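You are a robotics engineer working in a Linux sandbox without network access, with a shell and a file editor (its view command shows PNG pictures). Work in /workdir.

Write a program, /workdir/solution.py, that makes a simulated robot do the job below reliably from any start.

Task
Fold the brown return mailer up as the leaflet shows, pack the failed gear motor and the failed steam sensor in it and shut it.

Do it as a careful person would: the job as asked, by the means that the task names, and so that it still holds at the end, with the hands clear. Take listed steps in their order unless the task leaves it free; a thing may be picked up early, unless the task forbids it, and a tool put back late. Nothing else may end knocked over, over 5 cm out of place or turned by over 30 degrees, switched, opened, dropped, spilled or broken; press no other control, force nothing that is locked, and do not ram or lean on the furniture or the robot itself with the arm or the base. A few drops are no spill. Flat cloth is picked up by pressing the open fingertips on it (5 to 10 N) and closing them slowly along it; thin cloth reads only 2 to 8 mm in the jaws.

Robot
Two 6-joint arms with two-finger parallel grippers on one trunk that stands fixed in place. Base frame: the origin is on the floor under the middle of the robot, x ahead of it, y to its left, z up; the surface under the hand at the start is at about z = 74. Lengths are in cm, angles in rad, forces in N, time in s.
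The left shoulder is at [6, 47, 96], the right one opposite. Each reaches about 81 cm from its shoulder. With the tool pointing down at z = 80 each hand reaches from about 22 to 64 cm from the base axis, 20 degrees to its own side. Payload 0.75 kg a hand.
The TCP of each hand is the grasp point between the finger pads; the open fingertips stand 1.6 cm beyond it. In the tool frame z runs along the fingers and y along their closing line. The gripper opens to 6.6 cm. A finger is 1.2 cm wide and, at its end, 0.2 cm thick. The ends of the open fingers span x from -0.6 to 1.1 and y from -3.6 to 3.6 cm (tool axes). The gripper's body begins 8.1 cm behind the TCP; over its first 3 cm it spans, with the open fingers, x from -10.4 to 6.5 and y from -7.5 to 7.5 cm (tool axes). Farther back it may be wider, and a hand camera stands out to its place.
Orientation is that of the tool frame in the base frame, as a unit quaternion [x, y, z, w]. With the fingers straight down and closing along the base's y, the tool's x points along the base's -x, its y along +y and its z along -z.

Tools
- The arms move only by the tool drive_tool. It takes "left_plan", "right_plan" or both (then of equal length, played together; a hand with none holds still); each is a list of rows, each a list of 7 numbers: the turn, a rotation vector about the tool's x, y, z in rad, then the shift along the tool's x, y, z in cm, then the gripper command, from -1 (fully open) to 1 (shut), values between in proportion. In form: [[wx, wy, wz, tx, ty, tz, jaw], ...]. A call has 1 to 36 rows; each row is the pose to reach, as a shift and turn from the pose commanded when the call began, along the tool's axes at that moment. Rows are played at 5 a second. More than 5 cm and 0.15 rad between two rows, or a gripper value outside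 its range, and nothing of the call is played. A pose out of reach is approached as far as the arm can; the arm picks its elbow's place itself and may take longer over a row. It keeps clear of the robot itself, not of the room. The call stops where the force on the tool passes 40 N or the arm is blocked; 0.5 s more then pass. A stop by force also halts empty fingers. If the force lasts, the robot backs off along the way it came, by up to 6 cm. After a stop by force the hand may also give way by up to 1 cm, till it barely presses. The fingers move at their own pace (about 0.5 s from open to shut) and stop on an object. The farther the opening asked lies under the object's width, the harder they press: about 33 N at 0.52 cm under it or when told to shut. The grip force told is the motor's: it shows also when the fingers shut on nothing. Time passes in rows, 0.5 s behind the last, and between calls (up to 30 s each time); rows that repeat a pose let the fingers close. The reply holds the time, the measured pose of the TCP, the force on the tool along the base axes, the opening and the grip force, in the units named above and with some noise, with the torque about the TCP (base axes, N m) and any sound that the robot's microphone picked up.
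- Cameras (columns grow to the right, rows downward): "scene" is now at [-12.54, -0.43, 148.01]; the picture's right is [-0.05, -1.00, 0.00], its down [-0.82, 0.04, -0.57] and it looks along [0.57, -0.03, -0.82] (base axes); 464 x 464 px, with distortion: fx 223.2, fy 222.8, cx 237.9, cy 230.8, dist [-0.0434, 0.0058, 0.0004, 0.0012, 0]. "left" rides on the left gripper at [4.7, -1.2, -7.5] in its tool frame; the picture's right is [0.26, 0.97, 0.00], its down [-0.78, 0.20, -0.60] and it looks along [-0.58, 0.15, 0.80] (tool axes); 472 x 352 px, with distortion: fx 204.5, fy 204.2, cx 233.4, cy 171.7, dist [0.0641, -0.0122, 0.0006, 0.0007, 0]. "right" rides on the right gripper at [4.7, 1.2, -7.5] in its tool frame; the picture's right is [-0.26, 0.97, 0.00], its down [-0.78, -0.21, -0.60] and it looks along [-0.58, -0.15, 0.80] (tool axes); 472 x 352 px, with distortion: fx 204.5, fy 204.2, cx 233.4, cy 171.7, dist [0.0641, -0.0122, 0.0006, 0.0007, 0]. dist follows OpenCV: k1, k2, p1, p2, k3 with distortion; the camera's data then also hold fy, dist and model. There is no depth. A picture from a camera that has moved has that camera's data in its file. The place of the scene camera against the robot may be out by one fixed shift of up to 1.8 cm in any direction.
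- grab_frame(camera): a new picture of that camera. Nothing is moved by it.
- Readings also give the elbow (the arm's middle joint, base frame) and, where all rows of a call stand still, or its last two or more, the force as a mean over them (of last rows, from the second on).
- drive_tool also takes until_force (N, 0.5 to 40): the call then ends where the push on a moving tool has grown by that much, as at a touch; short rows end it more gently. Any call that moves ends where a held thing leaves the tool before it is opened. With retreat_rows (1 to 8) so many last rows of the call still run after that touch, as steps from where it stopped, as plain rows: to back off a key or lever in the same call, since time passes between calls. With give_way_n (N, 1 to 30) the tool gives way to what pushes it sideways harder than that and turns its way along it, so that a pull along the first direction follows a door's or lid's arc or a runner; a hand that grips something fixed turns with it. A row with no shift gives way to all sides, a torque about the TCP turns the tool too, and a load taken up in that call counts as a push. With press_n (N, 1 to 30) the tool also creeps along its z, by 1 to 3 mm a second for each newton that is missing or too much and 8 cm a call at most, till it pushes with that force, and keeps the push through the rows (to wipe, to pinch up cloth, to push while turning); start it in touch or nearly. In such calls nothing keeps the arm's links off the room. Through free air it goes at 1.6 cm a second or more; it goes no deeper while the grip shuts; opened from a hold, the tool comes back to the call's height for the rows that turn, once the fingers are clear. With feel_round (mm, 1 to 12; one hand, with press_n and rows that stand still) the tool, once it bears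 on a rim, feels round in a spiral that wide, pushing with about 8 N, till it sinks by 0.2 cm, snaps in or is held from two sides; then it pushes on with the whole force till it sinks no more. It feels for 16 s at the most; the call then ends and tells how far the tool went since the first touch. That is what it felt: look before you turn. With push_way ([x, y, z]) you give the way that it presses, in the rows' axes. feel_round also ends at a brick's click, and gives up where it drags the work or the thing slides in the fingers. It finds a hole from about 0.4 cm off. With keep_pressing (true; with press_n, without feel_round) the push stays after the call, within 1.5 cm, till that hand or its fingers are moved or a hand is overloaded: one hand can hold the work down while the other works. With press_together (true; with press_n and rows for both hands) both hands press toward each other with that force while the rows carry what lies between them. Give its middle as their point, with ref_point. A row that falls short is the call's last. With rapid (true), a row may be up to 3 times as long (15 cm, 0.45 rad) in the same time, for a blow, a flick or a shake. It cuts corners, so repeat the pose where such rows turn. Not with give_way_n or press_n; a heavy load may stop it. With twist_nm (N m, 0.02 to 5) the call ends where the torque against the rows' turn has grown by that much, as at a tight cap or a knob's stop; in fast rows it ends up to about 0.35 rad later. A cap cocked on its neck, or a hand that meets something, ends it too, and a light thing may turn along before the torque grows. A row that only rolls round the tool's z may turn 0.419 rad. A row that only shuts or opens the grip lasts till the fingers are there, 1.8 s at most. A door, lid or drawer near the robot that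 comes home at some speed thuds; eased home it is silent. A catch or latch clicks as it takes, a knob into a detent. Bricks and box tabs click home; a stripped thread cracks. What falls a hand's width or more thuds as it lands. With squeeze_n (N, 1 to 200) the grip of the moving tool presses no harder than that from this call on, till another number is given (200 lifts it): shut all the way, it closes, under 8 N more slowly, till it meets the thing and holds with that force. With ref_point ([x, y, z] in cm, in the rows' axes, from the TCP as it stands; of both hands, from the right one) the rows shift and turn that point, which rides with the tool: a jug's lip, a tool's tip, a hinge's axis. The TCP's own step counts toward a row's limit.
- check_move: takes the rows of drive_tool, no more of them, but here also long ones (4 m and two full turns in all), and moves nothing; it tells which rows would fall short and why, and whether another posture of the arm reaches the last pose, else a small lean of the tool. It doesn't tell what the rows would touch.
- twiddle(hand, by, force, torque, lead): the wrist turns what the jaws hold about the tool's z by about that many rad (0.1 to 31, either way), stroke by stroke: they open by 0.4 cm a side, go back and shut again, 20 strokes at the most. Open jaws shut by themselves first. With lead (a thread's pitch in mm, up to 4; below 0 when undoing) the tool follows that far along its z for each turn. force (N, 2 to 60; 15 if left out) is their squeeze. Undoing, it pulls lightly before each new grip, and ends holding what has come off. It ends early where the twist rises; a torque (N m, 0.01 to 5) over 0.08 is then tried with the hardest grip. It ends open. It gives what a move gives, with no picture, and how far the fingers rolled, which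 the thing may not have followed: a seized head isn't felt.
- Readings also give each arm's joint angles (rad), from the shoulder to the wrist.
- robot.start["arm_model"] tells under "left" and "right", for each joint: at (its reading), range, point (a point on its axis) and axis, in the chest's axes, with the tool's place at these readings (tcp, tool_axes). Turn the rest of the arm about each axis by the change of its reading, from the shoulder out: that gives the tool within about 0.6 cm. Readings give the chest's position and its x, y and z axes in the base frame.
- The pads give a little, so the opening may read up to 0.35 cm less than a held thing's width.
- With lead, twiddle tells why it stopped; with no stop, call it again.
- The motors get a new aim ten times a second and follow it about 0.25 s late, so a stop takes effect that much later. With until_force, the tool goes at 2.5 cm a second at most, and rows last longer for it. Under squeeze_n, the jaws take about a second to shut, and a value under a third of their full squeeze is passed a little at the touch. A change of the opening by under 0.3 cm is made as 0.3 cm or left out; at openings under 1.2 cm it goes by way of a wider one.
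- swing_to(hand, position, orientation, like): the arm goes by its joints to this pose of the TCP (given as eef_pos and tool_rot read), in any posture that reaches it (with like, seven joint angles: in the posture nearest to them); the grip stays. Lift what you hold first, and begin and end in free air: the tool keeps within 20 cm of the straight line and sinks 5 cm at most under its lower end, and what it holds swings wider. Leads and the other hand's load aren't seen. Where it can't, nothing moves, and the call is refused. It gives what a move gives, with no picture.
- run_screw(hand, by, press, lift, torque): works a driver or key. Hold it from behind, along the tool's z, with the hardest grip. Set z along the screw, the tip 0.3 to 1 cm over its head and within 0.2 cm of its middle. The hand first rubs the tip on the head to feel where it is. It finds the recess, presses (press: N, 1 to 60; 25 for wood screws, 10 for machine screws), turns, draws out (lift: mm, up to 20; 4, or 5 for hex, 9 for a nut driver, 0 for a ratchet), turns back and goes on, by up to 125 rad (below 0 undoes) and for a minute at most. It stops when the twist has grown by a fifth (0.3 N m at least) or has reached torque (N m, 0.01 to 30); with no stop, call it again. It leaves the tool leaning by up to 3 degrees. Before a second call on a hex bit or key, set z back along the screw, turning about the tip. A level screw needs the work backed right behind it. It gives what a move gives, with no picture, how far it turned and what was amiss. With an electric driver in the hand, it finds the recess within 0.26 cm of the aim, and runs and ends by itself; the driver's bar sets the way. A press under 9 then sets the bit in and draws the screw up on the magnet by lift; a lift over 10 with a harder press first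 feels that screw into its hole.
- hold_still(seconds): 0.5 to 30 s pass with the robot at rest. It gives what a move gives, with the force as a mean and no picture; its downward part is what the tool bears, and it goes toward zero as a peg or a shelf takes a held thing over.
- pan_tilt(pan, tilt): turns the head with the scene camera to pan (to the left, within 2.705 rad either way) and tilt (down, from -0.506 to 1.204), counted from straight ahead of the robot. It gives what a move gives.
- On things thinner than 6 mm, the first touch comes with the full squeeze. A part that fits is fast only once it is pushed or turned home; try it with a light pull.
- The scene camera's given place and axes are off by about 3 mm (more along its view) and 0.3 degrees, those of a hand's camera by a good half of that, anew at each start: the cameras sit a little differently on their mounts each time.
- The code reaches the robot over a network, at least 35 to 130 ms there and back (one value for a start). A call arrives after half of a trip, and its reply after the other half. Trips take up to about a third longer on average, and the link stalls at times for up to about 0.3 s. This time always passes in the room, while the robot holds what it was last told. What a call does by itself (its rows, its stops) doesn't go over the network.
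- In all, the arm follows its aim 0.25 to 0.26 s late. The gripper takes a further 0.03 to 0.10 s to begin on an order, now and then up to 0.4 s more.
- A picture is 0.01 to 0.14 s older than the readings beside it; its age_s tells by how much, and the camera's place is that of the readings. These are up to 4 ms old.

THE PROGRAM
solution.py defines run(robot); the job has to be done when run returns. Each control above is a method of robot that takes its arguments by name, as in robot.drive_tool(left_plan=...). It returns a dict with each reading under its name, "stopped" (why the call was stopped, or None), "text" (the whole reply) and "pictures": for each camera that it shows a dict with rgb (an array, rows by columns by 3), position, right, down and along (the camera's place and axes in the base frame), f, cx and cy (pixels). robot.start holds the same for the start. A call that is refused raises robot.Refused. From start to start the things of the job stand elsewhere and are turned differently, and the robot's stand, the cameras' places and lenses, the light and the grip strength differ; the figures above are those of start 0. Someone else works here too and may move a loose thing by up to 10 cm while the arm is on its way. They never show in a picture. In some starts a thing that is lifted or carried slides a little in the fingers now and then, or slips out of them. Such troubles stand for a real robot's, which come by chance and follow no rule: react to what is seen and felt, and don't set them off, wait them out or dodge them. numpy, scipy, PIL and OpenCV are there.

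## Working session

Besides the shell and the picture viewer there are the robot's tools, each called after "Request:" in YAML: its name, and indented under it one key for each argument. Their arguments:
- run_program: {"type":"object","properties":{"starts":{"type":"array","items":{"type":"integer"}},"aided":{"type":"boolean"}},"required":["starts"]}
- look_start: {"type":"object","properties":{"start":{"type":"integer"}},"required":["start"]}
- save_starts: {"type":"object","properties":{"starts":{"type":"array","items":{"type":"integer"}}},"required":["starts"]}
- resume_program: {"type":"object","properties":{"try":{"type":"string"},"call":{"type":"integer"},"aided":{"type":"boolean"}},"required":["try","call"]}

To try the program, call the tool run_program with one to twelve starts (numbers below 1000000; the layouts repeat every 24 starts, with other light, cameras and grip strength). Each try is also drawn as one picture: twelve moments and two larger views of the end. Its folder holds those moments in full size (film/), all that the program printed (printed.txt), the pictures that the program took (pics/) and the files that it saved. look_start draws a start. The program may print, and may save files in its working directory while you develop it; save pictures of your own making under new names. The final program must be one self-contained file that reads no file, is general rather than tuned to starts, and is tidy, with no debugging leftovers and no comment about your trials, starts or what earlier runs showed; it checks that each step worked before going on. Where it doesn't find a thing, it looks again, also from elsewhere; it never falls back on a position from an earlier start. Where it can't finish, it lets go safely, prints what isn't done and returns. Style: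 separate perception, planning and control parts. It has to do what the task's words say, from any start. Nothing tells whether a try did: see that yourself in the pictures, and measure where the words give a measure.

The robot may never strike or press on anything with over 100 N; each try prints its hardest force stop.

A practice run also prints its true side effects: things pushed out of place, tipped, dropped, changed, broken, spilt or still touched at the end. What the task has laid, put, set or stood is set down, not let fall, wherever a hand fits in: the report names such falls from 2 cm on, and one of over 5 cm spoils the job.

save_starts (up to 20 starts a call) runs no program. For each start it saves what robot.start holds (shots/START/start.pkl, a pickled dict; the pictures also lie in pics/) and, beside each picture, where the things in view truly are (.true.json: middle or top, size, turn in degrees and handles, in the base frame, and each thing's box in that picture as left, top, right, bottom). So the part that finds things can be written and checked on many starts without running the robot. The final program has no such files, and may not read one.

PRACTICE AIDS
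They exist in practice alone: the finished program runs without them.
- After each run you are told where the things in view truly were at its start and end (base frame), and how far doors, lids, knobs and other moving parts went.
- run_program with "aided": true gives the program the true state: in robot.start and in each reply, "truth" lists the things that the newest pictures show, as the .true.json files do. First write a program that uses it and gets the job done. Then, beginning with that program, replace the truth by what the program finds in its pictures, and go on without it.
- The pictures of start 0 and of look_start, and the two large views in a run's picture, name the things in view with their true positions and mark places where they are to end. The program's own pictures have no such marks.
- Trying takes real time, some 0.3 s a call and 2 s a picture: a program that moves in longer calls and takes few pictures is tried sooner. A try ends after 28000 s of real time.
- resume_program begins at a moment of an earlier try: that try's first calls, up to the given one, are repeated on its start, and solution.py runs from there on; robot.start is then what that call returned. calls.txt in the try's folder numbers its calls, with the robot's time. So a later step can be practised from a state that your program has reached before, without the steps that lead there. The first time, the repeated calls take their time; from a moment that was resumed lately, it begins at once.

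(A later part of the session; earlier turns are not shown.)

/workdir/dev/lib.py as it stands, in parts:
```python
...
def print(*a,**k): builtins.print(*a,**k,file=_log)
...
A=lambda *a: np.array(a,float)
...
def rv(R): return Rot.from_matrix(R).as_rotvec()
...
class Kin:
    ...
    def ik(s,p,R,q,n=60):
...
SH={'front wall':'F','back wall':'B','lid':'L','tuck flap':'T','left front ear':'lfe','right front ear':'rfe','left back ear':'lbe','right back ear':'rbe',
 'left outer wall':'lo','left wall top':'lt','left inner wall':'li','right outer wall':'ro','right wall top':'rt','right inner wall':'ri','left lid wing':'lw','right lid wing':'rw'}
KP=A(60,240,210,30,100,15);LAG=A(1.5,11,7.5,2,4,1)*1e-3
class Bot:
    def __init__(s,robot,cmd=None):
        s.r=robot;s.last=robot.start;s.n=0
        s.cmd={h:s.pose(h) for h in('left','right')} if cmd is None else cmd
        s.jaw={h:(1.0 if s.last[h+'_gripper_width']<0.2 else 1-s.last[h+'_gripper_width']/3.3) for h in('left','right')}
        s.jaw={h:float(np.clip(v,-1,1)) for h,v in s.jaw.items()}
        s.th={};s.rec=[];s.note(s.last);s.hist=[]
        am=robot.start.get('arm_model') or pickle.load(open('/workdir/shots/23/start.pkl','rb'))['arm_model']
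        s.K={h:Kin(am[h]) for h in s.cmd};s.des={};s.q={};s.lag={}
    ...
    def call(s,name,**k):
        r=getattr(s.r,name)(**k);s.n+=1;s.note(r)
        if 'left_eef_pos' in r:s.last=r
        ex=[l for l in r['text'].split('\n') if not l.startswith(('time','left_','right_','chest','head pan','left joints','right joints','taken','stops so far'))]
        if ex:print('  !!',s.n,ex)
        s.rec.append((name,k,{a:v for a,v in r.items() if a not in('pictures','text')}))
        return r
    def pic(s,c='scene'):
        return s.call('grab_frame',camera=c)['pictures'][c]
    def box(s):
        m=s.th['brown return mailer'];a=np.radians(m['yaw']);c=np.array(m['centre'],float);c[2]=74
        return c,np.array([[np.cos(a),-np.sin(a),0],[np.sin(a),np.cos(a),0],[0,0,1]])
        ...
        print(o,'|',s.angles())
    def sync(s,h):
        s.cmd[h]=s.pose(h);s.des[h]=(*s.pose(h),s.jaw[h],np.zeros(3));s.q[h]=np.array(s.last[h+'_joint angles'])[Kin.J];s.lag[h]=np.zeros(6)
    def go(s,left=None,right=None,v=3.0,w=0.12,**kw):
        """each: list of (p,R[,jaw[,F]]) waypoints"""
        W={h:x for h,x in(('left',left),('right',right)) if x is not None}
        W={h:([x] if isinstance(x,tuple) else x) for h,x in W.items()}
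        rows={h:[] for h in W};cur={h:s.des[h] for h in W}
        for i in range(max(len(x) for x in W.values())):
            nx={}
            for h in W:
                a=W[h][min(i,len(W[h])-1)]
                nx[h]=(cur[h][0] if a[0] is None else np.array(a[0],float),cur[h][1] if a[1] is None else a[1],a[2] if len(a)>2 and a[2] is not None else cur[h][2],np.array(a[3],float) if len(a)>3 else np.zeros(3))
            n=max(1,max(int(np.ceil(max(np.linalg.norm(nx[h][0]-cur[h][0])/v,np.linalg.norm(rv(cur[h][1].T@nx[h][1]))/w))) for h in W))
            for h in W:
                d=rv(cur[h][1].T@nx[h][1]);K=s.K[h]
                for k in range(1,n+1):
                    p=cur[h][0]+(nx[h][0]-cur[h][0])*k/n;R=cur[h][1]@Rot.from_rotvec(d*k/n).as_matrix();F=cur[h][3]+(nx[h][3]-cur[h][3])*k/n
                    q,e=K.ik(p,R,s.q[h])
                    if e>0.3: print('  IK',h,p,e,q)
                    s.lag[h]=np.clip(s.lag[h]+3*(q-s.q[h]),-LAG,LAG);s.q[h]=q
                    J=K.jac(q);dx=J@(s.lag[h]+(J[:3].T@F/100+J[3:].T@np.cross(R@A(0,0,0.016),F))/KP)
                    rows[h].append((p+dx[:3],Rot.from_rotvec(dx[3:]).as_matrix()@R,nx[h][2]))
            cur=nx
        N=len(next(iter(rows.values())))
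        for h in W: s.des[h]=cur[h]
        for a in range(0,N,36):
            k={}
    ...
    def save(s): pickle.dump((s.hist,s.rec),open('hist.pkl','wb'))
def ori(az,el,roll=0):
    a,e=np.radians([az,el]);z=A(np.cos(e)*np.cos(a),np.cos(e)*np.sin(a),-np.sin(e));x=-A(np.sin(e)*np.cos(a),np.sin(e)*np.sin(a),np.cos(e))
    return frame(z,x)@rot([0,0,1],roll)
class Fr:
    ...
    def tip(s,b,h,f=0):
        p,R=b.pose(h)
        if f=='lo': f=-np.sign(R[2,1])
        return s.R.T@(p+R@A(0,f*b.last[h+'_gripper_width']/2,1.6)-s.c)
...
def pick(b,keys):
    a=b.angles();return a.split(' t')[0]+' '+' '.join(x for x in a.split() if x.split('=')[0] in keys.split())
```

```bash
cd /workdir; python3 - <<'E'
s=open('dev/lib.py').read()
s=s.replace("np.linalg.norm(rv(cur[h][1].T@nx[h][1]))/w)))","np.linalg.norm(rv(cur[h][1].T@nx[h][1]))/w,np.linalg.norm(nx[h][3]-cur[h][3])/4)))")
s+='''
def ang(b,k):
    n='brown return mailer '+{v:a for a,v in SH.items()}[k]
    return b.fresh[n]['now'] if n in b.fresh else np.nan
'''
open('dev/lib.py','w').write(s)
E
cat > solution.py <<'E'
import sys,time; sys.path.insert(0,'/workdir/dev')
from lib import *
def run(robot):
    b=Bot(robot);F=Fr(*b.box());t0=time.time()
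    OL=ori(0,45);OR=ori(180,50,-90)
    def sh(t): print(b.n,t,'R',F.tip(b,'right','lo'),F.R.T@np.round(b.last['right_force']),pick(b,'F rfe'))
    L=lambda p,f=(0,0,0):F(p,OR,-1,'lo',f);Y=-7
    b.go(right=L([14,Y,12]),left=F([-3,-3,12],OL,-1))
    b.go(right=L([14,Y,2]),left=F([-3,-3,2],OL,-1));b.go(left=F([-3,-3,0.6],OL,-1,0,[0,0,-15]));sh('');b.pic()
    def arc(a,r,f=0):
        u=A(np.cos(np.radians(a)),0,np.sin(np.radians(a)));return L(A(8,Y,z)+r*u,-f*u)
    f=6
    b.go(right=L([13.5,Y,0.4],[0,0,-3]));sh('down')
    z=F.tip(b,'right','lo')[2]
    b.go(right=L([12.2,Y,z]),v=0.7);sh('')
    y=F.tip(b,'right','lo')[0]
    b.go(right=L([y,Y,z],[-f,0,0]));sh('press')
    r0=F.tip(b,'right','lo')[0]-8;b.pic('right')
    for a in (5,10,20,30,45,60):
        b.go(right=arc(a,r0,f));sh(a)
    b.go(right=arc(a,7));sh('release')
    b.pic('right');sh('')
    if ang(b,'rfe')<10:return
    for top in (70,90,110,130,150):
        b.go(right=[L([14,Y,z+0.5]),arc(10,3)]+[arc(a,3) for a in range(20,top+1,10)],v=2);sh(top)
        if top==110:b.pic('right')
        b.go(right=[arc(a,3) for a in range(top,9,-20)]+[L([14,Y,z+0.5])],v=2);sh('back')
    b.pic();b.call('hold_still',seconds=5);sh('5s');print(time.time()-t0);b.save()
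E
```

```text
(no output)
```

Request:
run_program:
  starts: [23]
  aided: true

```text
start 23: the program ran to its end; ended at 18 s after 16 calls; force stops 1, the hardest at 40 N; side effects: wr box front is still touched; picture: runs/015_start23/film.png
truly, at the start (base frame, cm): brown return mailer middle [35.1, -1.9, 74.1], turned -82.0 degrees; failed gear motor middle [39.5, 29.3, 74.9], turned -104.0 degrees; brown return mailer inside top [35.5, -1.9, 74.3], turned -82.0 degrees; failed steam sensor middle [30.6, -28.9, 74.9], turned -89.0 degrees; brown return mailer right inner wall middle [37.6, -19.4, 74.1], turned to -0.0 degrees (shut 90.0, open 0.0); brown return mailer right wall top middle [37.2, -16.2, 74.1], turned to -0.0 degrees (shut 90.0, open 0.0); brown return mailer right outer wall middle [36.7, -13.0, 74.1], turned to -0.0 degrees (shut 90.0, open 0.0); brown return mailer right front ear middle [29.0, -13.0, 74.1], turned to -0.0 degrees (shut 90.0, open 0.0); brown return mailer right back ear middle [44.1, -10.8, 74.1], turned to 0.0 degrees (shut 90.0, open 0.0); brown return mailer left inner wall middle [32.6, 15.5, 74.1], turned to -0.0 degrees (shut 90.0, open 0.0); brown return mailer left wall top middle [33.0, 12.4, 74.1], turned to -0.0 degrees (shut 90.0, open 0.0); brown return mailer left outer wall middle [33.5, 9.2, 74.1], turned to -0.0 degrees (shut 90.0, open 0.0); brown return mailer left front ear middle [26.1, 7.0, 74.1], turned to -0.0 degrees (shut 90.0, open 0.0); brown return mailer left back ear middle [41.2, 9.2, 74.1], turned to 0.0 degrees (shut 90.0, open 0.0); brown return mailer right lid wing middle [51.7, -8.9, 74.1], turned to 0.0 degrees (shut 90.0, open 0.0); brown return mailer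 front wall middle [27.4, -3.0, 74.1], turned to 0.0 degrees (shut 90.0, open 0.0)
truly, at the end (base frame, cm): brown return mailer middle [35.2, -1.6, 74.1], turned -82.0 degrees; failed gear motor middle [39.5, 29.3, 74.9], turned -104.0 degrees; brown return mailer inside top [35.6, -1.6, 74.3], turned -82.0 degrees; brown return mailer front wall middle [27.5, -2.7, 74.2], turned to 0.0 degrees (shut 90.0, open 0.0); brown return mailer left outer wall middle [33.6, 9.5, 74.2], turned to 0.0 degrees (shut 90.0, open 0.0); brown return mailer left front ear middle [26.2, 7.3, 74.2], turned to 0.0 degrees (shut 90.0, open 0.0); brown return mailer right front ear middle [29.1, -12.7, 74.2], turned to 0.7 degrees (shut 90.0, open 0.0); brown return mailer left wall top middle [33.2, 12.7, 74.2], turned to -0.0 degrees (shut 90.0, open 0.0); brown return mailer back wall middle [42.9, -0.5, 74.2], turned to 0.0 degrees (shut 90.0, open 0.0); brown return mailer left back ear middle [41.4, 9.5, 74.2], turned to 0.0 degrees (shut 90.0, open 0.0); brown return mailer right outer wall middle [36.8, -12.8, 74.2], turned to 0.0 degrees (shut 90.0, open 0.0); brown return mailer right wall top middle [37.3, -16.0, 74.2], turned to 0.0 degrees (shut 90.0, open 0.0); brown return mailer left inner wall middle [32.7, 15.8, 74.2], turned to -0.0 degrees (shut 90.0, open 0.0); brown return mailer right inner wall middle [37.7, -19.1, 74.2], turned to 0.0 degrees (shut 90.0, open 0.0); brown return mailer right back ear middle [44.2, -10.6, 74.2], turned to 0.0 degrees (shut 90.0, open 0.0); brown return mailer lid middle [50.5, 0.5, 74.2], turned to -0.0 degrees (shut 90.0, open 0.0)
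truly, parts that move: brown return mailer right inner wall turns from 90 (shut) to 0 (open) degrees: -0 at the start, -0 to -0 on the way, 0 at the end; brown return mailer right wall top turns from 90 (shut) to 0 (open) degrees: -0 at the start, -0 to -0 on the way, 0 at the end; brown return mailer right outer wall turns from 90 (shut) to 0 (open) degrees: -0 at the start, -0 to -0 on the way, 0 at the end; brown return mailer right front ear turns from 90 (shut) to 0 (open) degrees: -0 at the start, -0 to 0.7 on the way, 0.7 at the end; brown return mailer right back ear turns from 90 (shut) to 0 (open) degrees: 0 at the start, 0 to 0 on the way, 0 at the end; brown return mailer left inner wall turns from 90 (shut) to 0 (open) degrees: -0 at the start, -0 to -0 on the way, -0 at the end; brown return mailer left wall top turns from 90 (shut) to 0 (open) degrees: -0 at the start, -0 to -0 on the way, -0 at the end; brown return mailer left outer wall turns from 90 (shut) to 0 (open) degrees: -0 at the start, -0 to -0 on the way, 0 at the end
```

```bash
cd /workdir; cut -c1-170 runs/015*/log.txt; cd dev; python3 mont.py 015 3 1.2 00[1-9] 01 02 03 04 05
```

```text
3  R [14.1  -7.12  2.01] [0.14 0.99 2.  ] [35.1, -1.9, 74.1] -82.0 F=0.0 rfe=0.0
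5 down R [13.88 -7.22  0.45] [12.75 -9.87 17.  ] [35.1, -1.9, 74.1] -82.0 F=0.0 rfe=0.0
  !! 6 ['stopped in row 2 (right hand): the force on the tool passed its limit at 40 N (the readings are from after the stop); the commanded pose is now the measured one'
6  R [13.57 -6.95  0.47] [-1.98  0.28  1.  ] [35.1, -1.9, 74.1] -82.0 F=0.0 rfe=0.0
7 press R [12.78 -7.48  0.59] [-1.42  4.24 -2.  ] [35.1, -1.9, 74.1] -82.0 F=0.0 rfe=-0.0
9 5 R [12.66 -7.48  0.64] [ 8.63 -3.23 -4.  ] [35.1, -1.9, 74.1] -82.0 F=0.0 rfe=0.0
10 10 R [11.88 -7.62  1.27] [-0.14 -0.99 -4.  ] [35.2, -1.6, 74.1] -82.0 F=0.0 rfe=0.7
11 20 R [11.69 -7.58  2.04] [ 0.  0. -5.] [35.2, -1.6, 74.1] -82.0 F=0.0 rfe=0.7
12 30 R [11.52 -7.67  2.67] [-0.14 -0.99 -4.  ] [35.2, -1.6, 74.1] -82.0 F=0.0 rfe=0.7
13 45 R [10.95 -7.8   3.45] [ 0.  0. -5.] [35.2, -1.6, 74.1] -82.0 F=0.0 rfe=0.7
14 60 R [10.37 -7.72  3.9 ] [ 0.99 -0.14 -4.  ] [35.2, -1.6, 74.1] -82.0 F=0.0 rfe=0.7
15 release R [11.62 -7.06  6.22] [-3.4   4.52 -5.  ] [35.2, -1.6, 74.1] -82.0 F=0.0 rfe=0.7
16  R [11.62 -7.06  6.22] [-3.4   4.52 -5.  ] [35.2, -1.6, 74.1] -82.0 F=0.0 rfe=0.7
```

```bash
cd /workdir; cat >> dev/lib.py <<'E'
def touch(b,h,F,L,p,f='lo',step=0.4,tol=0.22):
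    """descend from p; returns tip reading at contact"""
    p=np.array(p,float)
    for i in range(8):
        b.go(**{h:L(p)});t=F.tip(b,h,f)
        if t[2]-p[2]>tol and i: return t
        p[2]-=step
    return t
E
cat > solution.py <<'E'
import sys,time; sys.path.insert(0,'/workdir/dev')
from lib import *
def run(robot):
    b=Bot(robot);F=Fr(*b.box());t0=time.time()
    OL=ori(0,45);OR=ori(180,68,-90)
    def sh(t): print(b.n,t,'R',F.tip(b,'right','lo'),F.R.T@np.round(b.last['right_force']),pick(b,'F rfe'))
    L=lambda p,f=(0,0,0):F(p,OR,-1,'lo',f);Y=-6.8
    b.go(right=L([14,Y,12]),left=F([-4,-3,12],OL,-1))
    b.go(right=L([13,Y,2]),left=F([-4,-3,2],OL,-1));b.go(left=F([-4,-3,0.6],OL,-1,0,[0,0,-12]));sh('');b.pic()
    def arc(a,r,f=0):
        u=A(np.cos(np.radians(a)),0,np.sin(np.radians(a)));return L(A(8,Y,z)+r*u,-f*u)
    f=6
    t=touch(b,'right',F,L,[13,Y,1.2]);z=t[2];sh('down');b.pic('right')
    x=t[0]
    for i in range(6):
        x-=0.3;b.go(right=L([x,Y,z+0.1]));sh('slide')
        if F.tip(b,'right','lo')[0]-x>0.3:break
    y=F.tip(b,'right','lo')[0]
    b.go(right=L([y,Y,z],[-f,0,-1]));sh('press')
    r0=F.tip(b,'right','lo')[0]-8;b.pic('right')
    for a in (5,10,20,30,45,60):
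        b.go(right=arc(a,r0,f));sh(a)
    b.go(right=arc(a,7));sh('release')
    b.pic('right');sh('')
    if ang(b,'rfe')<10:return
    for top in (70,90,110,130,150):
        b.go(right=[L([14,Y,z+0.5]),arc(10,3)]+[arc(a,3) for a in range(20,top+1,10)],v=2);sh(top)
        if top==110:b.pic('right')
        b.go(right=[arc(a,3) for a in range(top,9,-20)]+[L([14,Y,z+0.5])],v=2);sh('back')
    b.pic();b.call('hold_still',seconds=5);sh('5s');print(time.time()-t0);b.save()
E
```

```text
(no output)
```

Request:
run_program:
  starts: [23]
  aided: true

```text
start 23: the program ran to its end; ended at 17 s after 18 calls; force stops 0; side effects: none; picture: runs/016_start23/film.png
truly, at the start (base frame, cm): brown return mailer middle [35.1, -1.9, 74.1], turned -82.0 degrees; failed gear motor middle [39.5, 29.3, 74.9], turned -104.0 degrees; brown return mailer inside top [35.5, -1.9, 74.3], turned -82.0 degrees; failed steam sensor middle [30.6, -28.9, 74.9], turned -89.0 degrees; brown return mailer right inner wall middle [37.6, -19.4, 74.1], turned to -0.0 degrees (shut 90.0, open 0.0); brown return mailer right wall top middle [37.2, -16.2, 74.1], turned to -0.0 degrees (shut 90.0, open 0.0); brown return mailer right outer wall middle [36.7, -13.0, 74.1], turned to -0.0 degrees (shut 90.0, open 0.0); brown return mailer right front ear middle [29.0, -13.0, 74.1], turned to -0.0 degrees (shut 90.0, open 0.0); brown return mailer right back ear middle [44.1, -10.8, 74.1], turned to 0.0 degrees (shut 90.0, open 0.0); brown return mailer left inner wall middle [32.6, 15.5, 74.1], turned to -0.0 degrees (shut 90.0, open 0.0); brown return mailer left wall top middle [33.0, 12.4, 74.1], turned to -0.0 degrees (shut 90.0, open 0.0); brown return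 mailer left outer wall middle [33.5, 9.2, 74.1], turned to -0.0 degrees (shut 90.0, open 0.0); brown return mailer left front ear middle [26.1, 7.0, 74.1], turned to -0.0 degrees (shut 90.0, open 0.0); brown return mailer left back ear middle [41.2, 9.2, 74.1], turned to 0.0 degrees (shut 90.0, open 0.0); brown return mailer right lid wing middle [51.7, -8.9, 74.1], turned to 0.0 degrees (shut 90.0, open 0.0); brown return mailer front wall middle [27.4, -3.0, 74.1], turned to 0.0 degrees (shut 90.0, open 0.0)
truly, at the end (base frame, cm): brown return mailer middle [35.1, -1.9, 74.1], turned -82.0 degrees; failed gear motor middle [39.5, 29.3, 74.9], turned -104.0 degrees; brown return mailer inside top [35.5, -1.9, 74.3], turned -82.0 degrees; failed steam sensor middle [30.6, -28.9, 74.9], turned -89.0 degrees; brown return mailer left outer wall middle [33.5, 9.2, 74.1], turned to -0.0 degrees (shut 90.0, open 0.0); brown return mailer left front ear middle [26.1, 7.0, 74.1], turned to -0.0 degrees (shut 90.0, open 0.0); brown return mailer left wall top middle [33.0, 12.4, 74.1], turned to -0.0 degrees (shut 90.0, open 0.0); brown return mailer right front ear middle [29.0, -13.0, 74.1], turned to -0.0 degrees (shut 90.0, open 0.0); brown return mailer left inner wall middle [32.6, 15.5, 74.1], turned to -0.0 degrees (shut 90.0, open 0.0); brown return mailer front wall middle [27.4, -3.0, 74.1], turned to 0.0 degrees (shut 90.0, open 0.0); brown return mailer right outer wall middle [36.7, -13.0, 74.1], turned to -0.0 degrees (shut 90.0, open 0.0); brown return mailer right wall top middle [37.2, -16.2, 74.1], turned to -0.0 degrees (shut 90.0, open 0.0); brown return mailer left back ear middle [41.2, 9.2, 74.1], turned to 0.0 degrees (shut 90.0, open 0.0);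 brown return mailer right inner wall middle [37.6, -19.4, 74.1], turned to -0.0 degrees (shut 90.0, open 0.0); brown return mailer back wall middle [42.8, -0.8, 74.1], turned to -0.0 degrees (shut 90.0, open 0.0); brown return mailer right back ear middle [44.1, -10.8, 74.1], turned to 0.0 degrees (shut 90.0, open 0.0)
truly, parts that move: brown return mailer right inner wall turns from 90 (shut) to 0 (open) degrees: -0 at the start, -0 to -0 on the way, -0 at the end; brown return mailer right wall top turns from 90 (shut) to 0 (open) degrees: -0 at the start, -0 to -0 on the way, -0 at the end; brown return mailer right outer wall turns from 90 (shut) to 0 (open) degrees: -0 at the start, -0 to -0 on the way, -0 at the end; brown return mailer right front ear turns from 90 (shut) to 0 (open) degrees: -0 at the start, -0 to -0 on the way, -0 at the end; brown return mailer right back ear turns from 90 (shut) to 0 (open) degrees: 0 at the start, 0 to 0 on the way, 0 at the end; brown return mailer left inner wall turns from 90 (shut) to 0 (open) degrees: -0 at the start, -0 to -0 on the way, -0 at the end; brown return mailer left wall top turns from 90 (shut) to 0 (open) degrees: -0 at the start, -0 to -0 on the way, -0 at the end; brown return mailer left outer wall turns from 90 (shut) to 0 (open) degrees: -0 at the start, -0 to -0 on the way, -0 at the end
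```

```bash
cd /workdir; cut -c1-170 runs/016*/log.txt; cd dev; python3 mont.py 016 3 1.2 00[1-9] 01 02 03 04 05
```

```text
  IK right [ 30.81 -14.8   90.23] 1.8651056513708717 [0.75 0.19 1.93 0.44 0.91 3.05]
  IK right [ 30.53 -14.62  89.72] 4.124051899684507 [0.76 0.18 1.96 0.44 0.86 3.05]
  IK right [ 30.25 -14.45  89.22] 6.460783368519931 [0.78 0.18 1.99 0.45 0.81 3.05]
  IK right [ 29.97 -14.27  88.72] 8.890130609979753 [0.79 0.17 2.01 0.44 0.77 3.05]
  !! 1 ['right hand out of reach, approached as far as the arm can: row 23 (row 23: joint 6 at its end (1 is at the shoulder); short by 0.4 cm and 0.087 rad)']
  IK right [ 30.75 -14.62  87.46] 1.4552031025977257 [0.75 0.24 1.96 0.47 0.83 3.05]
  IK right [ 30.45 -14.17  84.55] 2.623023973356985 [0.77 0.29 2.01 0.51 0.72 3.05]
  IK right [ 30.14 -13.73  81.63] 3.570354014533874 [0.79 0.35 2.04 0.57 0.61 3.05]
  IK right [ 29.83 -13.28  78.72] 4.188649059267692 [0.81 0.42 2.06 0.65 0.5  3.05]
  !! 2 ['right hand out of reach, approached as far as the arm can: row 1 (row 1: joint 6 at its end (1 is at the shoulder); short by 2.2 cm and 0.087 rad)']
3  R [14.58 -4.85 13.13] [0. 0. 1.] [35.1, -1.9, 74.1] -82.0 F=0.0 rfe=-0.0
  IK right [ 30.67 -14.65  87.46] 1.0500354983314504 [0.75 0.23 1.98 0.49 0.82 3.05]
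  IK right [ 30.46 -14.31  85.08] 1.9180094537326495 [0.77 0.28 2.01 0.52 0.73 3.05]
  IK right [ 30.25 -13.97  82.69] 2.664053266926813 [0.78 0.33 2.03 0.56 0.64 3.05]
  IK right [ 30.04 -13.62  80.31] 3.246559742065892 [0.8  0.38 2.05 0.61 0.56 3.05]
  IK right [ 29.83 -13.28  77.92] 3.6105997794634224 [0.81 0.44 2.06 0.68 0.49 3.05]
  !! 5 ['right hand out of reach, approached as far as the arm can: row 1 (row 1: joint 6 at its end (1 is at the shoulder); short by 0.9 cm and 0.035 rad)']
  IK right [ 30.48 -14.54  85.37] 1.0586932205271142 [0.76 0.27 2.01 0.53 0.74 3.05]
  IK right [ 30.26 -14.12  82.75] 1.983836219660322 [0.77 0.32 2.04 0.57 0.65 3.05]
  IK right [ 30.05 -13.7   80.14] 2.751857714543424 [0.79 0.39 2.05 0.63 0.56 3.05]
  IK right [ 29.83 -13.28  77.52] 3.310981611973494 [0.81 0.46 2.06 0.69 0.48 3.05]
  !! 6 ['right hand out of reach, approached as far as the arm can: row 1 (row 1: joint 6 at its end (1 is at the shoulder); short by 1.0 cm and 0.035 rad)']
6 down R [14.63 -5.41  8.88] [-0.71  2.12  2.  ] [35.1, -1.9, 74.1] -82.0 F=0.0 rfe=-0.0
  IK right [ 30.42 -14.87  85.65] 2.423892716759802 [0.75 0.25 2.03 0.53 0.74 3.05]
  IK right [ 30.22 -14.73  85.68] 4.844750244356025 [0.77 0.24 2.04 0.52 0.71 3.05]
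  IK right [ 30.02 -14.6   85.7 ] 7.384445546624887 [0.78 0.23 2.05 0.5  0.68 3.05]
  !! 8 ['right hand out of reach, approached as far as the arm can: row 1 (row 1: joint 6 at its end (1 is at the shoulder); short by 0.4 cm and 0.087 rad)']
8 slide R [14.67 -5.62  8.65] [0.14 0.99 3.  ] [35.1, -1.9, 74.1] -82.0 F=0.0 rfe=-0.0
  IK right [ 30.34 -15.03  85.47] 2.3879168244203615 [0.75 0.25 2.04 0.54 0.73 3.05]
  IK right [ 30.2  -14.98  85.54] 4.703461436703482 [0.76 0.24 2.05 0.52 0.7  3.05]
  IK right [ 30.07 -14.94  85.6 ] 7.129073299603089 [0.78 0.23 2.06 0.5  0.68 3.05]
  !! 9 ['right hand out of reach, approached as far as the arm can: row 1 (row 1: joint 6 at its end (1 is at the shoulder); short by 0.7 cm and 0.07 rad)']
9 press R [14.66 -5.75  8.4 ] [-1.56  3.25  1.  ] [35.1, -1.9, 74.1] -82.0 F=0.0 rfe=-0.0
  IK right [ 30.27 -15.02  85.51] 2.448345356512092 [0.75 0.25 2.04 0.54 0.72 3.05]
  IK right [ 30.16 -14.96  85.85] 4.890172390636917 [0.76 0.23 2.05 0.52 0.71 3.05]
  IK right [ 30.06 -14.9   86.18] 7.42700215894686 [0.78 0.22 2.05 0.49 0.69 3.05]
  !! 11 ['right hand out of reach, approached as far as the arm can: row 1 (row 1: joint 6 at its end (1 is at the shoulder); short by 0.9 cm and 0.07 rad)']
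11 5 R [14.54 -5.89  8.4 ] [-1.56  3.25  0.  ] [35.1, -1.9, 74.1] -82.0 F=0.0 rfe=-0.0
  IK right [ 30.19 -14.94  85.71] 2.581458904442121 [0.75 0.24 2.04 0.55 0.73 3.05]
  IK right [ 30.12 -14.88  86.23] 5.116291656986872 [0.76 0.22 2.04 0.52 0.72 3.05]
  IK right [ 30.05 -14.83  86.76] 7.736779521569431 [0.78 0.2  2.05 0.48 0.71 3.05]
  !! 12 ['right hand out of reach, approached as far as the arm can: row 1 (row 1: joint 6 at its end (1 is at the shoulder); short by 0.9 cm and 0.07 rad)']
12 10 R [14.66 -6.05  8.23] [-2.27  5.37 -1.  ] [35.1, -1.9, 74.1] -82.0 F=0.0 rfe=-0.0
  IK right [ 30.11 -14.92  85.99] 2.825753835717471 [0.75 0.24 2.04 0.55 0.73 3.05]
  IK right [ 30.06 -14.73  86.93] 5.5866697909546215 [0.77 0.21 2.04 0.51 0.74 3.05]
  IK right [ 30.01 -14.53  87.88] 8.399941011126728 [0.79 0.19 2.03 0.46 0.74 3.05]
  !! 13 ['right hand out of reach, approached as far as the arm can: row 1 (row 1: joint 6 at its end (1 is at the shoulder); short by 1.5 cm and 0.07 rad)']
13 20 R [14.64 -6.16  8.14] [-4.12  6.64 -3.  ] [35.1, -1.9, 74.1] -82.0 F=0.0 rfe=-0.0
  IK right [ 30.04 -14.77  86.29] 3.0356295452995825 [0.75 0.23 2.04 0.55 0.74 3.05]
  IK right [ 29.99 -14.4   87.61] 6.072987870566407 [0.78 0.2  2.02 0.5  0.75 3.05]
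  IK right [ 29.94 -14.04  88.93] 9.104845662761882 [0.8  0.17 2.   0.44 0.77 3.05]
  !! 14 ['right hand out of reach, approached as far as the arm can: row 1 (row 1: joint 6 at its end (1 is at the shoulder); short by 2.0 cm and 0.07 rad)']
14 30 R [14.64 -6.13  8.26] [-3.54  3.53 -4.  ] [35.1, -1.9, 74.1] -82.0 F=0.0 rfe=-0.0
  IK right [ 30.   -14.41  86.82] 3.473367803127835 [0.76 0.22 2.03 0.54 0.75 3.05]
  IK right [ 29.9  -13.7   88.57] 6.870987421098888 [0.79 0.19 2.   0.48 0.78 3.05]
  IK right [ 29.79 -12.99  90.31] 10.200027193665166 [0.82 0.17 1.96 0.41 0.81 3.05]
  !! 15 ['right hand out of reach, approached as far as the arm can: row 1 (row 1: joint 6 at its end (1 is at the shoulder); short by 2.2 cm and 0.07 rad)']
15 45 R [14.58 -6.21  8.46] [-4.26  5.65 -2.  ] [35.1, -1.9, 74.1] -82.0 F=0.0 rfe=-0.0
  IK right [ 29.89 -13.94  87.32] 3.9145298036809963 [0.77 0.22 2.02 0.54 0.75 3.05]
  IK right [ 29.75 -12.78  89.34] 7.681272746131225 [0.81 0.19 1.97 0.46 0.79 3.05]
  IK right [ 29.6  -11.63  91.37] 11.288087226519055 [0.85 0.17 1.91 0.39 0.84 3.05]
  !! 16 ['right hand out of reach, approached as far as the arm can: row 1 (row 1: joint 6 at its end (1 is at the shoulder); short by 2.8 cm and 0.07 rad)']
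16 60 R [14.55 -6.19  8.56] [-2.41  4.38 -5.  ] [35.1, -1.9, 74.1] -82.0 F=0.0 rfe=-0.0
  IK right [ 29.93 -13.98  87.5 ] 3.9270626920571057 [0.77 0.21 2.02 0.54 0.76 3.05]
  IK right [ 29.78 -12.89  89.58] 7.699513759496238 [0.81 0.19 1.97 0.46 0.8  3.05]
  IK right [ 29.62 -11.8   91.66] 11.293954325576653 [0.84 0.17 1.91 0.39 0.85 3.05]
  !! 17 ['right hand out of reach, approached as far as the arm can: row 1 (row 1: joint 6 at its end (1 is at the shoulder); short by 2.7 cm and 0.07 rad)']
17 release R [14.45 -6.08  8.9 ] [-3.13  6.5  -3.  ] [35.1, -1.9, 74.1] -82.0 F=0.0 rfe=-0.0
18  R [14.45 -6.08  8.9 ] [-3.13  6.5  -3.  ] [35.1, -1.9, 74.1] -82.0 F=0.0 rfe=-0.0
```

```bash
cd /workdir; cat > dev/dry.py <<'E'
import sys;sys.path.insert(0,'/workdir/dev')
import os;os.chdir('/workdir/tmp')
from lib import *
import lib,json,glob,runpy
class Fake:
    class Refused(Exception):pass
    def __init__(s,n):
        s.start=pickle.load(open(f'/workdir/shots/{n}/start.pkl','rb'));th={}
        for f in glob.glob(f'/workdir/shots/{n}/pics/*.true.json'):
            for t in json.load(open(f))['things']: th[t['name']]=t
        for k in SH: th['brown return mailer '+k]={'name':'brown return mailer '+k,'now':45.}
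        s.start['truth']=list(th.values());s.r=dict(s.start);s.r['text']=''
        s.K={h:Kin(s.start['arm_model'][h]) for h in('left','right')}
        s.c={h:(np.array(s.r[h+'_eef_pos']),Rot.from_quat(s.r[h+'_tool_rot']).as_matrix()) for h in s.K}
    def drive_tool(s,**k):
        for h in s.K:
            if h+'_plan' not in k:continue
            p0,R0=s.c[h];q=np.array(s.r[h+'_joint angles'])[Kin.J];pr=np.zeros(6)
            for r in k[h+'_plan']:
                r=np.array(r);p=p0+R0@r[3:6];R=R0@Rot.from_rotvec(r[:3]).as_matrix();q,e=s.K[h].ik(p,R,q)
                if np.linalg.norm(r[3:6]-pr[3:6])>5 or np.linalg.norm(rv(Rot.from_rotvec(pr[:3]).as_matrix().T@Rot.from_rotvec(r[:3]).as_matrix()))>0.15:print('ROW TOO LONG',h)
                pr=r
            s.c[h]=(p,R);w=(1-r[6])*3.3
            z=min((p+R@A(0,f*w/2,1.6))[2] for f in(-1,1));p=p+[0,0,max(0,74.3-z)]
            s.r[h+'_eef_pos']=list(p);s.r[h+'_tool_rot']=list(Rot.from_matrix(R).as_quat());s.r[h+'_joint angles']=list(np.insert(q,2,0));s.r[h+'_gripper_width']=w
        s.r['time']+=0.5+0.2*len(k[h+'_plan'] if h+'_plan' in k else k['left_plan'])
        return dict(s.r)
    def __getattr__(s,n): return lambda **k: dict(s.r)
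lib.DRY=True
f=Fake(int(sys.argv[1]))
runpy.run_path('/workdir/solution.py')['run'](f);print('time',f.r['time'])
E
python3 - <<'E'
s=open('/workdir/dev/lib.py').read()
s=s.replace("                    if e>0.3: print('  IK',h,p,e,q)","""                    if e>0.5: raise Exception(f'IK {h} {p} {e} {q}')
                    if DRY: s.check(h,p,R,nx[h][2],q)""")
s=s.replace("    def sync(s,h):","""    def check(s,h,p,R,jaw,q):
        s.now=getattr(s,'now',{});P=p+hand_pts(jaw)@R.T;s.now[h]=P;m=[]
        if ((P[:,0]<PLAT_X)&(P[:,2]<PLAT_Z)).any():m.append('platform')
        if P[HAND_BODY0:,2].min()<74.3:m.append('table')
        o='left' if h=='right' else 'right'
        if o in s.now:
            d=np.linalg.norm(P[:,None]-s.now[o][None],axis=2).min()
            if d<1.5:m.append(f'hands{d:.0f}')
        if abs(q[4])<0.15:m.append('wrist singular')
        k=(s.n,h,tuple(m))
        if m and k!=getattr(s,'_k',{}).get(h):builtins.print('   CHECK call',s.n+1,h,m,p,q)
        s._k={**getattr(s,'_k',{}),h:k}
    def sync(s,h):""")
s=s.replace("class Bot:","""DRY=False;PLAT_X=17.8;PLAT_Z=84
def _box(x,y,z,d=1.5):
    g=[np.linspace(a,b,max(2,int(abs(b-a)/d)+1)) for a,b in(x,y,z)];G=np.stack(np.meshgrid(*g,indexing='ij'),-1)
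    m=np.ones(G.shape[:3],bool);m[1:-1,1:-1,1:-1]=False;return G[m]
BODY=np.vstack([_box((-2.3,2.5),(-7.7,7.7),(-10.2,-7.6)),_box((4,6.5),(-2,2),(-9.3,-7)),_box((-10.8,-6),(-2.2,2.2),(-14,-9.8)),_box((-4,2),(-2,2),(-14,-10)),_box((-2.8,2.8),(-2.8,2.8),(-23,-14))])
FING=np.array([(x*(0.6+0.35*min(d,6.3))+0.25,0.1+y*(0.1+0.42*min(d,6.2)),1.6-d) for d in np.arange(0,9.1,1) for x in(-1,0,1) for y in(0,1)])
HAND_BODY0=2*len(FING)
def hand_pts(jaw):
    w=(1-jaw)*3.3/2;f=FING+[0,w,0];return np.vstack([f,f*[1,-1,1],BODY])
class Bot:""")
open('/workdir/dev/lib.py','w').write(s)
E
python3 - <<'E'
import sys;sys.path.insert(0,'/workdir/dev')
from lib import *
for r in(90,-90): print(r,ori(180,68,r)[:,0])
E
sed -i 's/OR=ori(180,68,-90)/OR=ori(180,68,90)/' solution.py; python3 dev/dry.py 23 | grep -v "^[0-9]"
```

```text
90 [ 0. -1. -0.]
-90 [ 0.  1. -0.]
  !! 1 ['']
  !! 2 ['']
  !! 3 ['']
  !! 4 ['']
  !! 5 ['']
  !! 6 ['']
  !! 7 ['']
  !! 8 ['']
  !! 9 ['']
  !! 10 ['']
  !! 11 ['']
  !! 12 ['']
  !! 13 ['']
  !! 14 ['']
  !! 15 ['']
  !! 16 ['']
  !! 17 ['']
  !! 18 ['']
  !! 19 ['']
  !! 20 ['']
  !! 21 ['']
  !! 22 ['']
  !! 23 ['']
  !! 24 ['']
  !! 25 ['']
  !! 26 ['']
  !! 27 ['']
  !! 28 ['']
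  !! 29 ['']
  !! 30 ['']
  !! 31 ['']
  !! 32 ['']
  !! 33 ['']
  !! 34 ['']
  !! 35 ['']
  !! 36 ['']
  !! 37 ['']
  !! 38 ['']
time 45.29999999999999
```

```bash
cd /workdir; ls; cat solution.py; wc -l dev/*.py
```

```text
dev
pics
runs
shots
solution.py
start0
tmp
import sys,time; sys.path.insert(0,'/workdir/dev')
from lib import *
def run(robot):
    b=Bot(robot);F=Fr(*b.box());t0=time.time()
    OL=ori(0,45);OR=ori(180,68,90)
    def sh(t): print(b.n,t,'R',F.tip(b,'right','lo'),F.R.T@np.round(b.last['right_force']),pick(b,'F rfe'))
    L=lambda p,f=(0,0,0):F(p,OR,-1,'lo',f);Y=-6.8
    b.go(right=L([14,Y,12]),left=F([-4,-3,12],OL,-1))
    b.go(right=L([13,Y,2]),left=F([-4,-3,2],OL,-1));b.go(left=F([-4,-3,0.6],OL,-1,0,[0,0,-12]));sh('');b.pic()
    def arc(a,r,f=0):
        u=A(np.cos(np.radians(a)),0,np.sin(np.radians(a)));return L(A(8,Y,z)+r*u,-f*u)
    f=6
    t=touch(b,'right',F,L,[13,Y,1.2]);z=t[2];sh('down');b.pic('right')
    x=t[0]
    for i in range(6):
        x-=0.3;b.go(right=L([x,Y,z+0.1]));sh('slide')
        if F.tip(b,'right','lo')[0]-x>0.3:break
    y=F.tip(b,'right','lo')[0]
    b.go(right=L([y,Y,z],[-f,0,-1]));sh('press')
    r0=F.tip(b,'right','lo')[0]-8;b.pic('right')
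    for a in (5,10,20,30,45,60):
        b.go(right=arc(a,r0,f));sh(a)
    b.go(right=arc(a,7));sh('release')
    b.pic('right');sh('')
    if ang(b,'rfe')<10:return
    for top in (70,90,110,130,150):
        b.go(right=[L([14,Y,z+0.5]),arc(10,3)]+[arc(a,3) for a in range(20,top+1,10)],v=2);sh(top)
        if top==110:b.pic('right')
        b.go(right=[arc(a,3) for a in range(top,9,-20)]+[L([14,Y,z+0.5])],v=2);sh('back')
    b.pic();b.call('hold_still',seconds=5);sh('5s');print(time.time()-t0);b.save()
   31 dev/dry.py
  180 dev/lib.py
   21 dev/mont.py
  232 total
```

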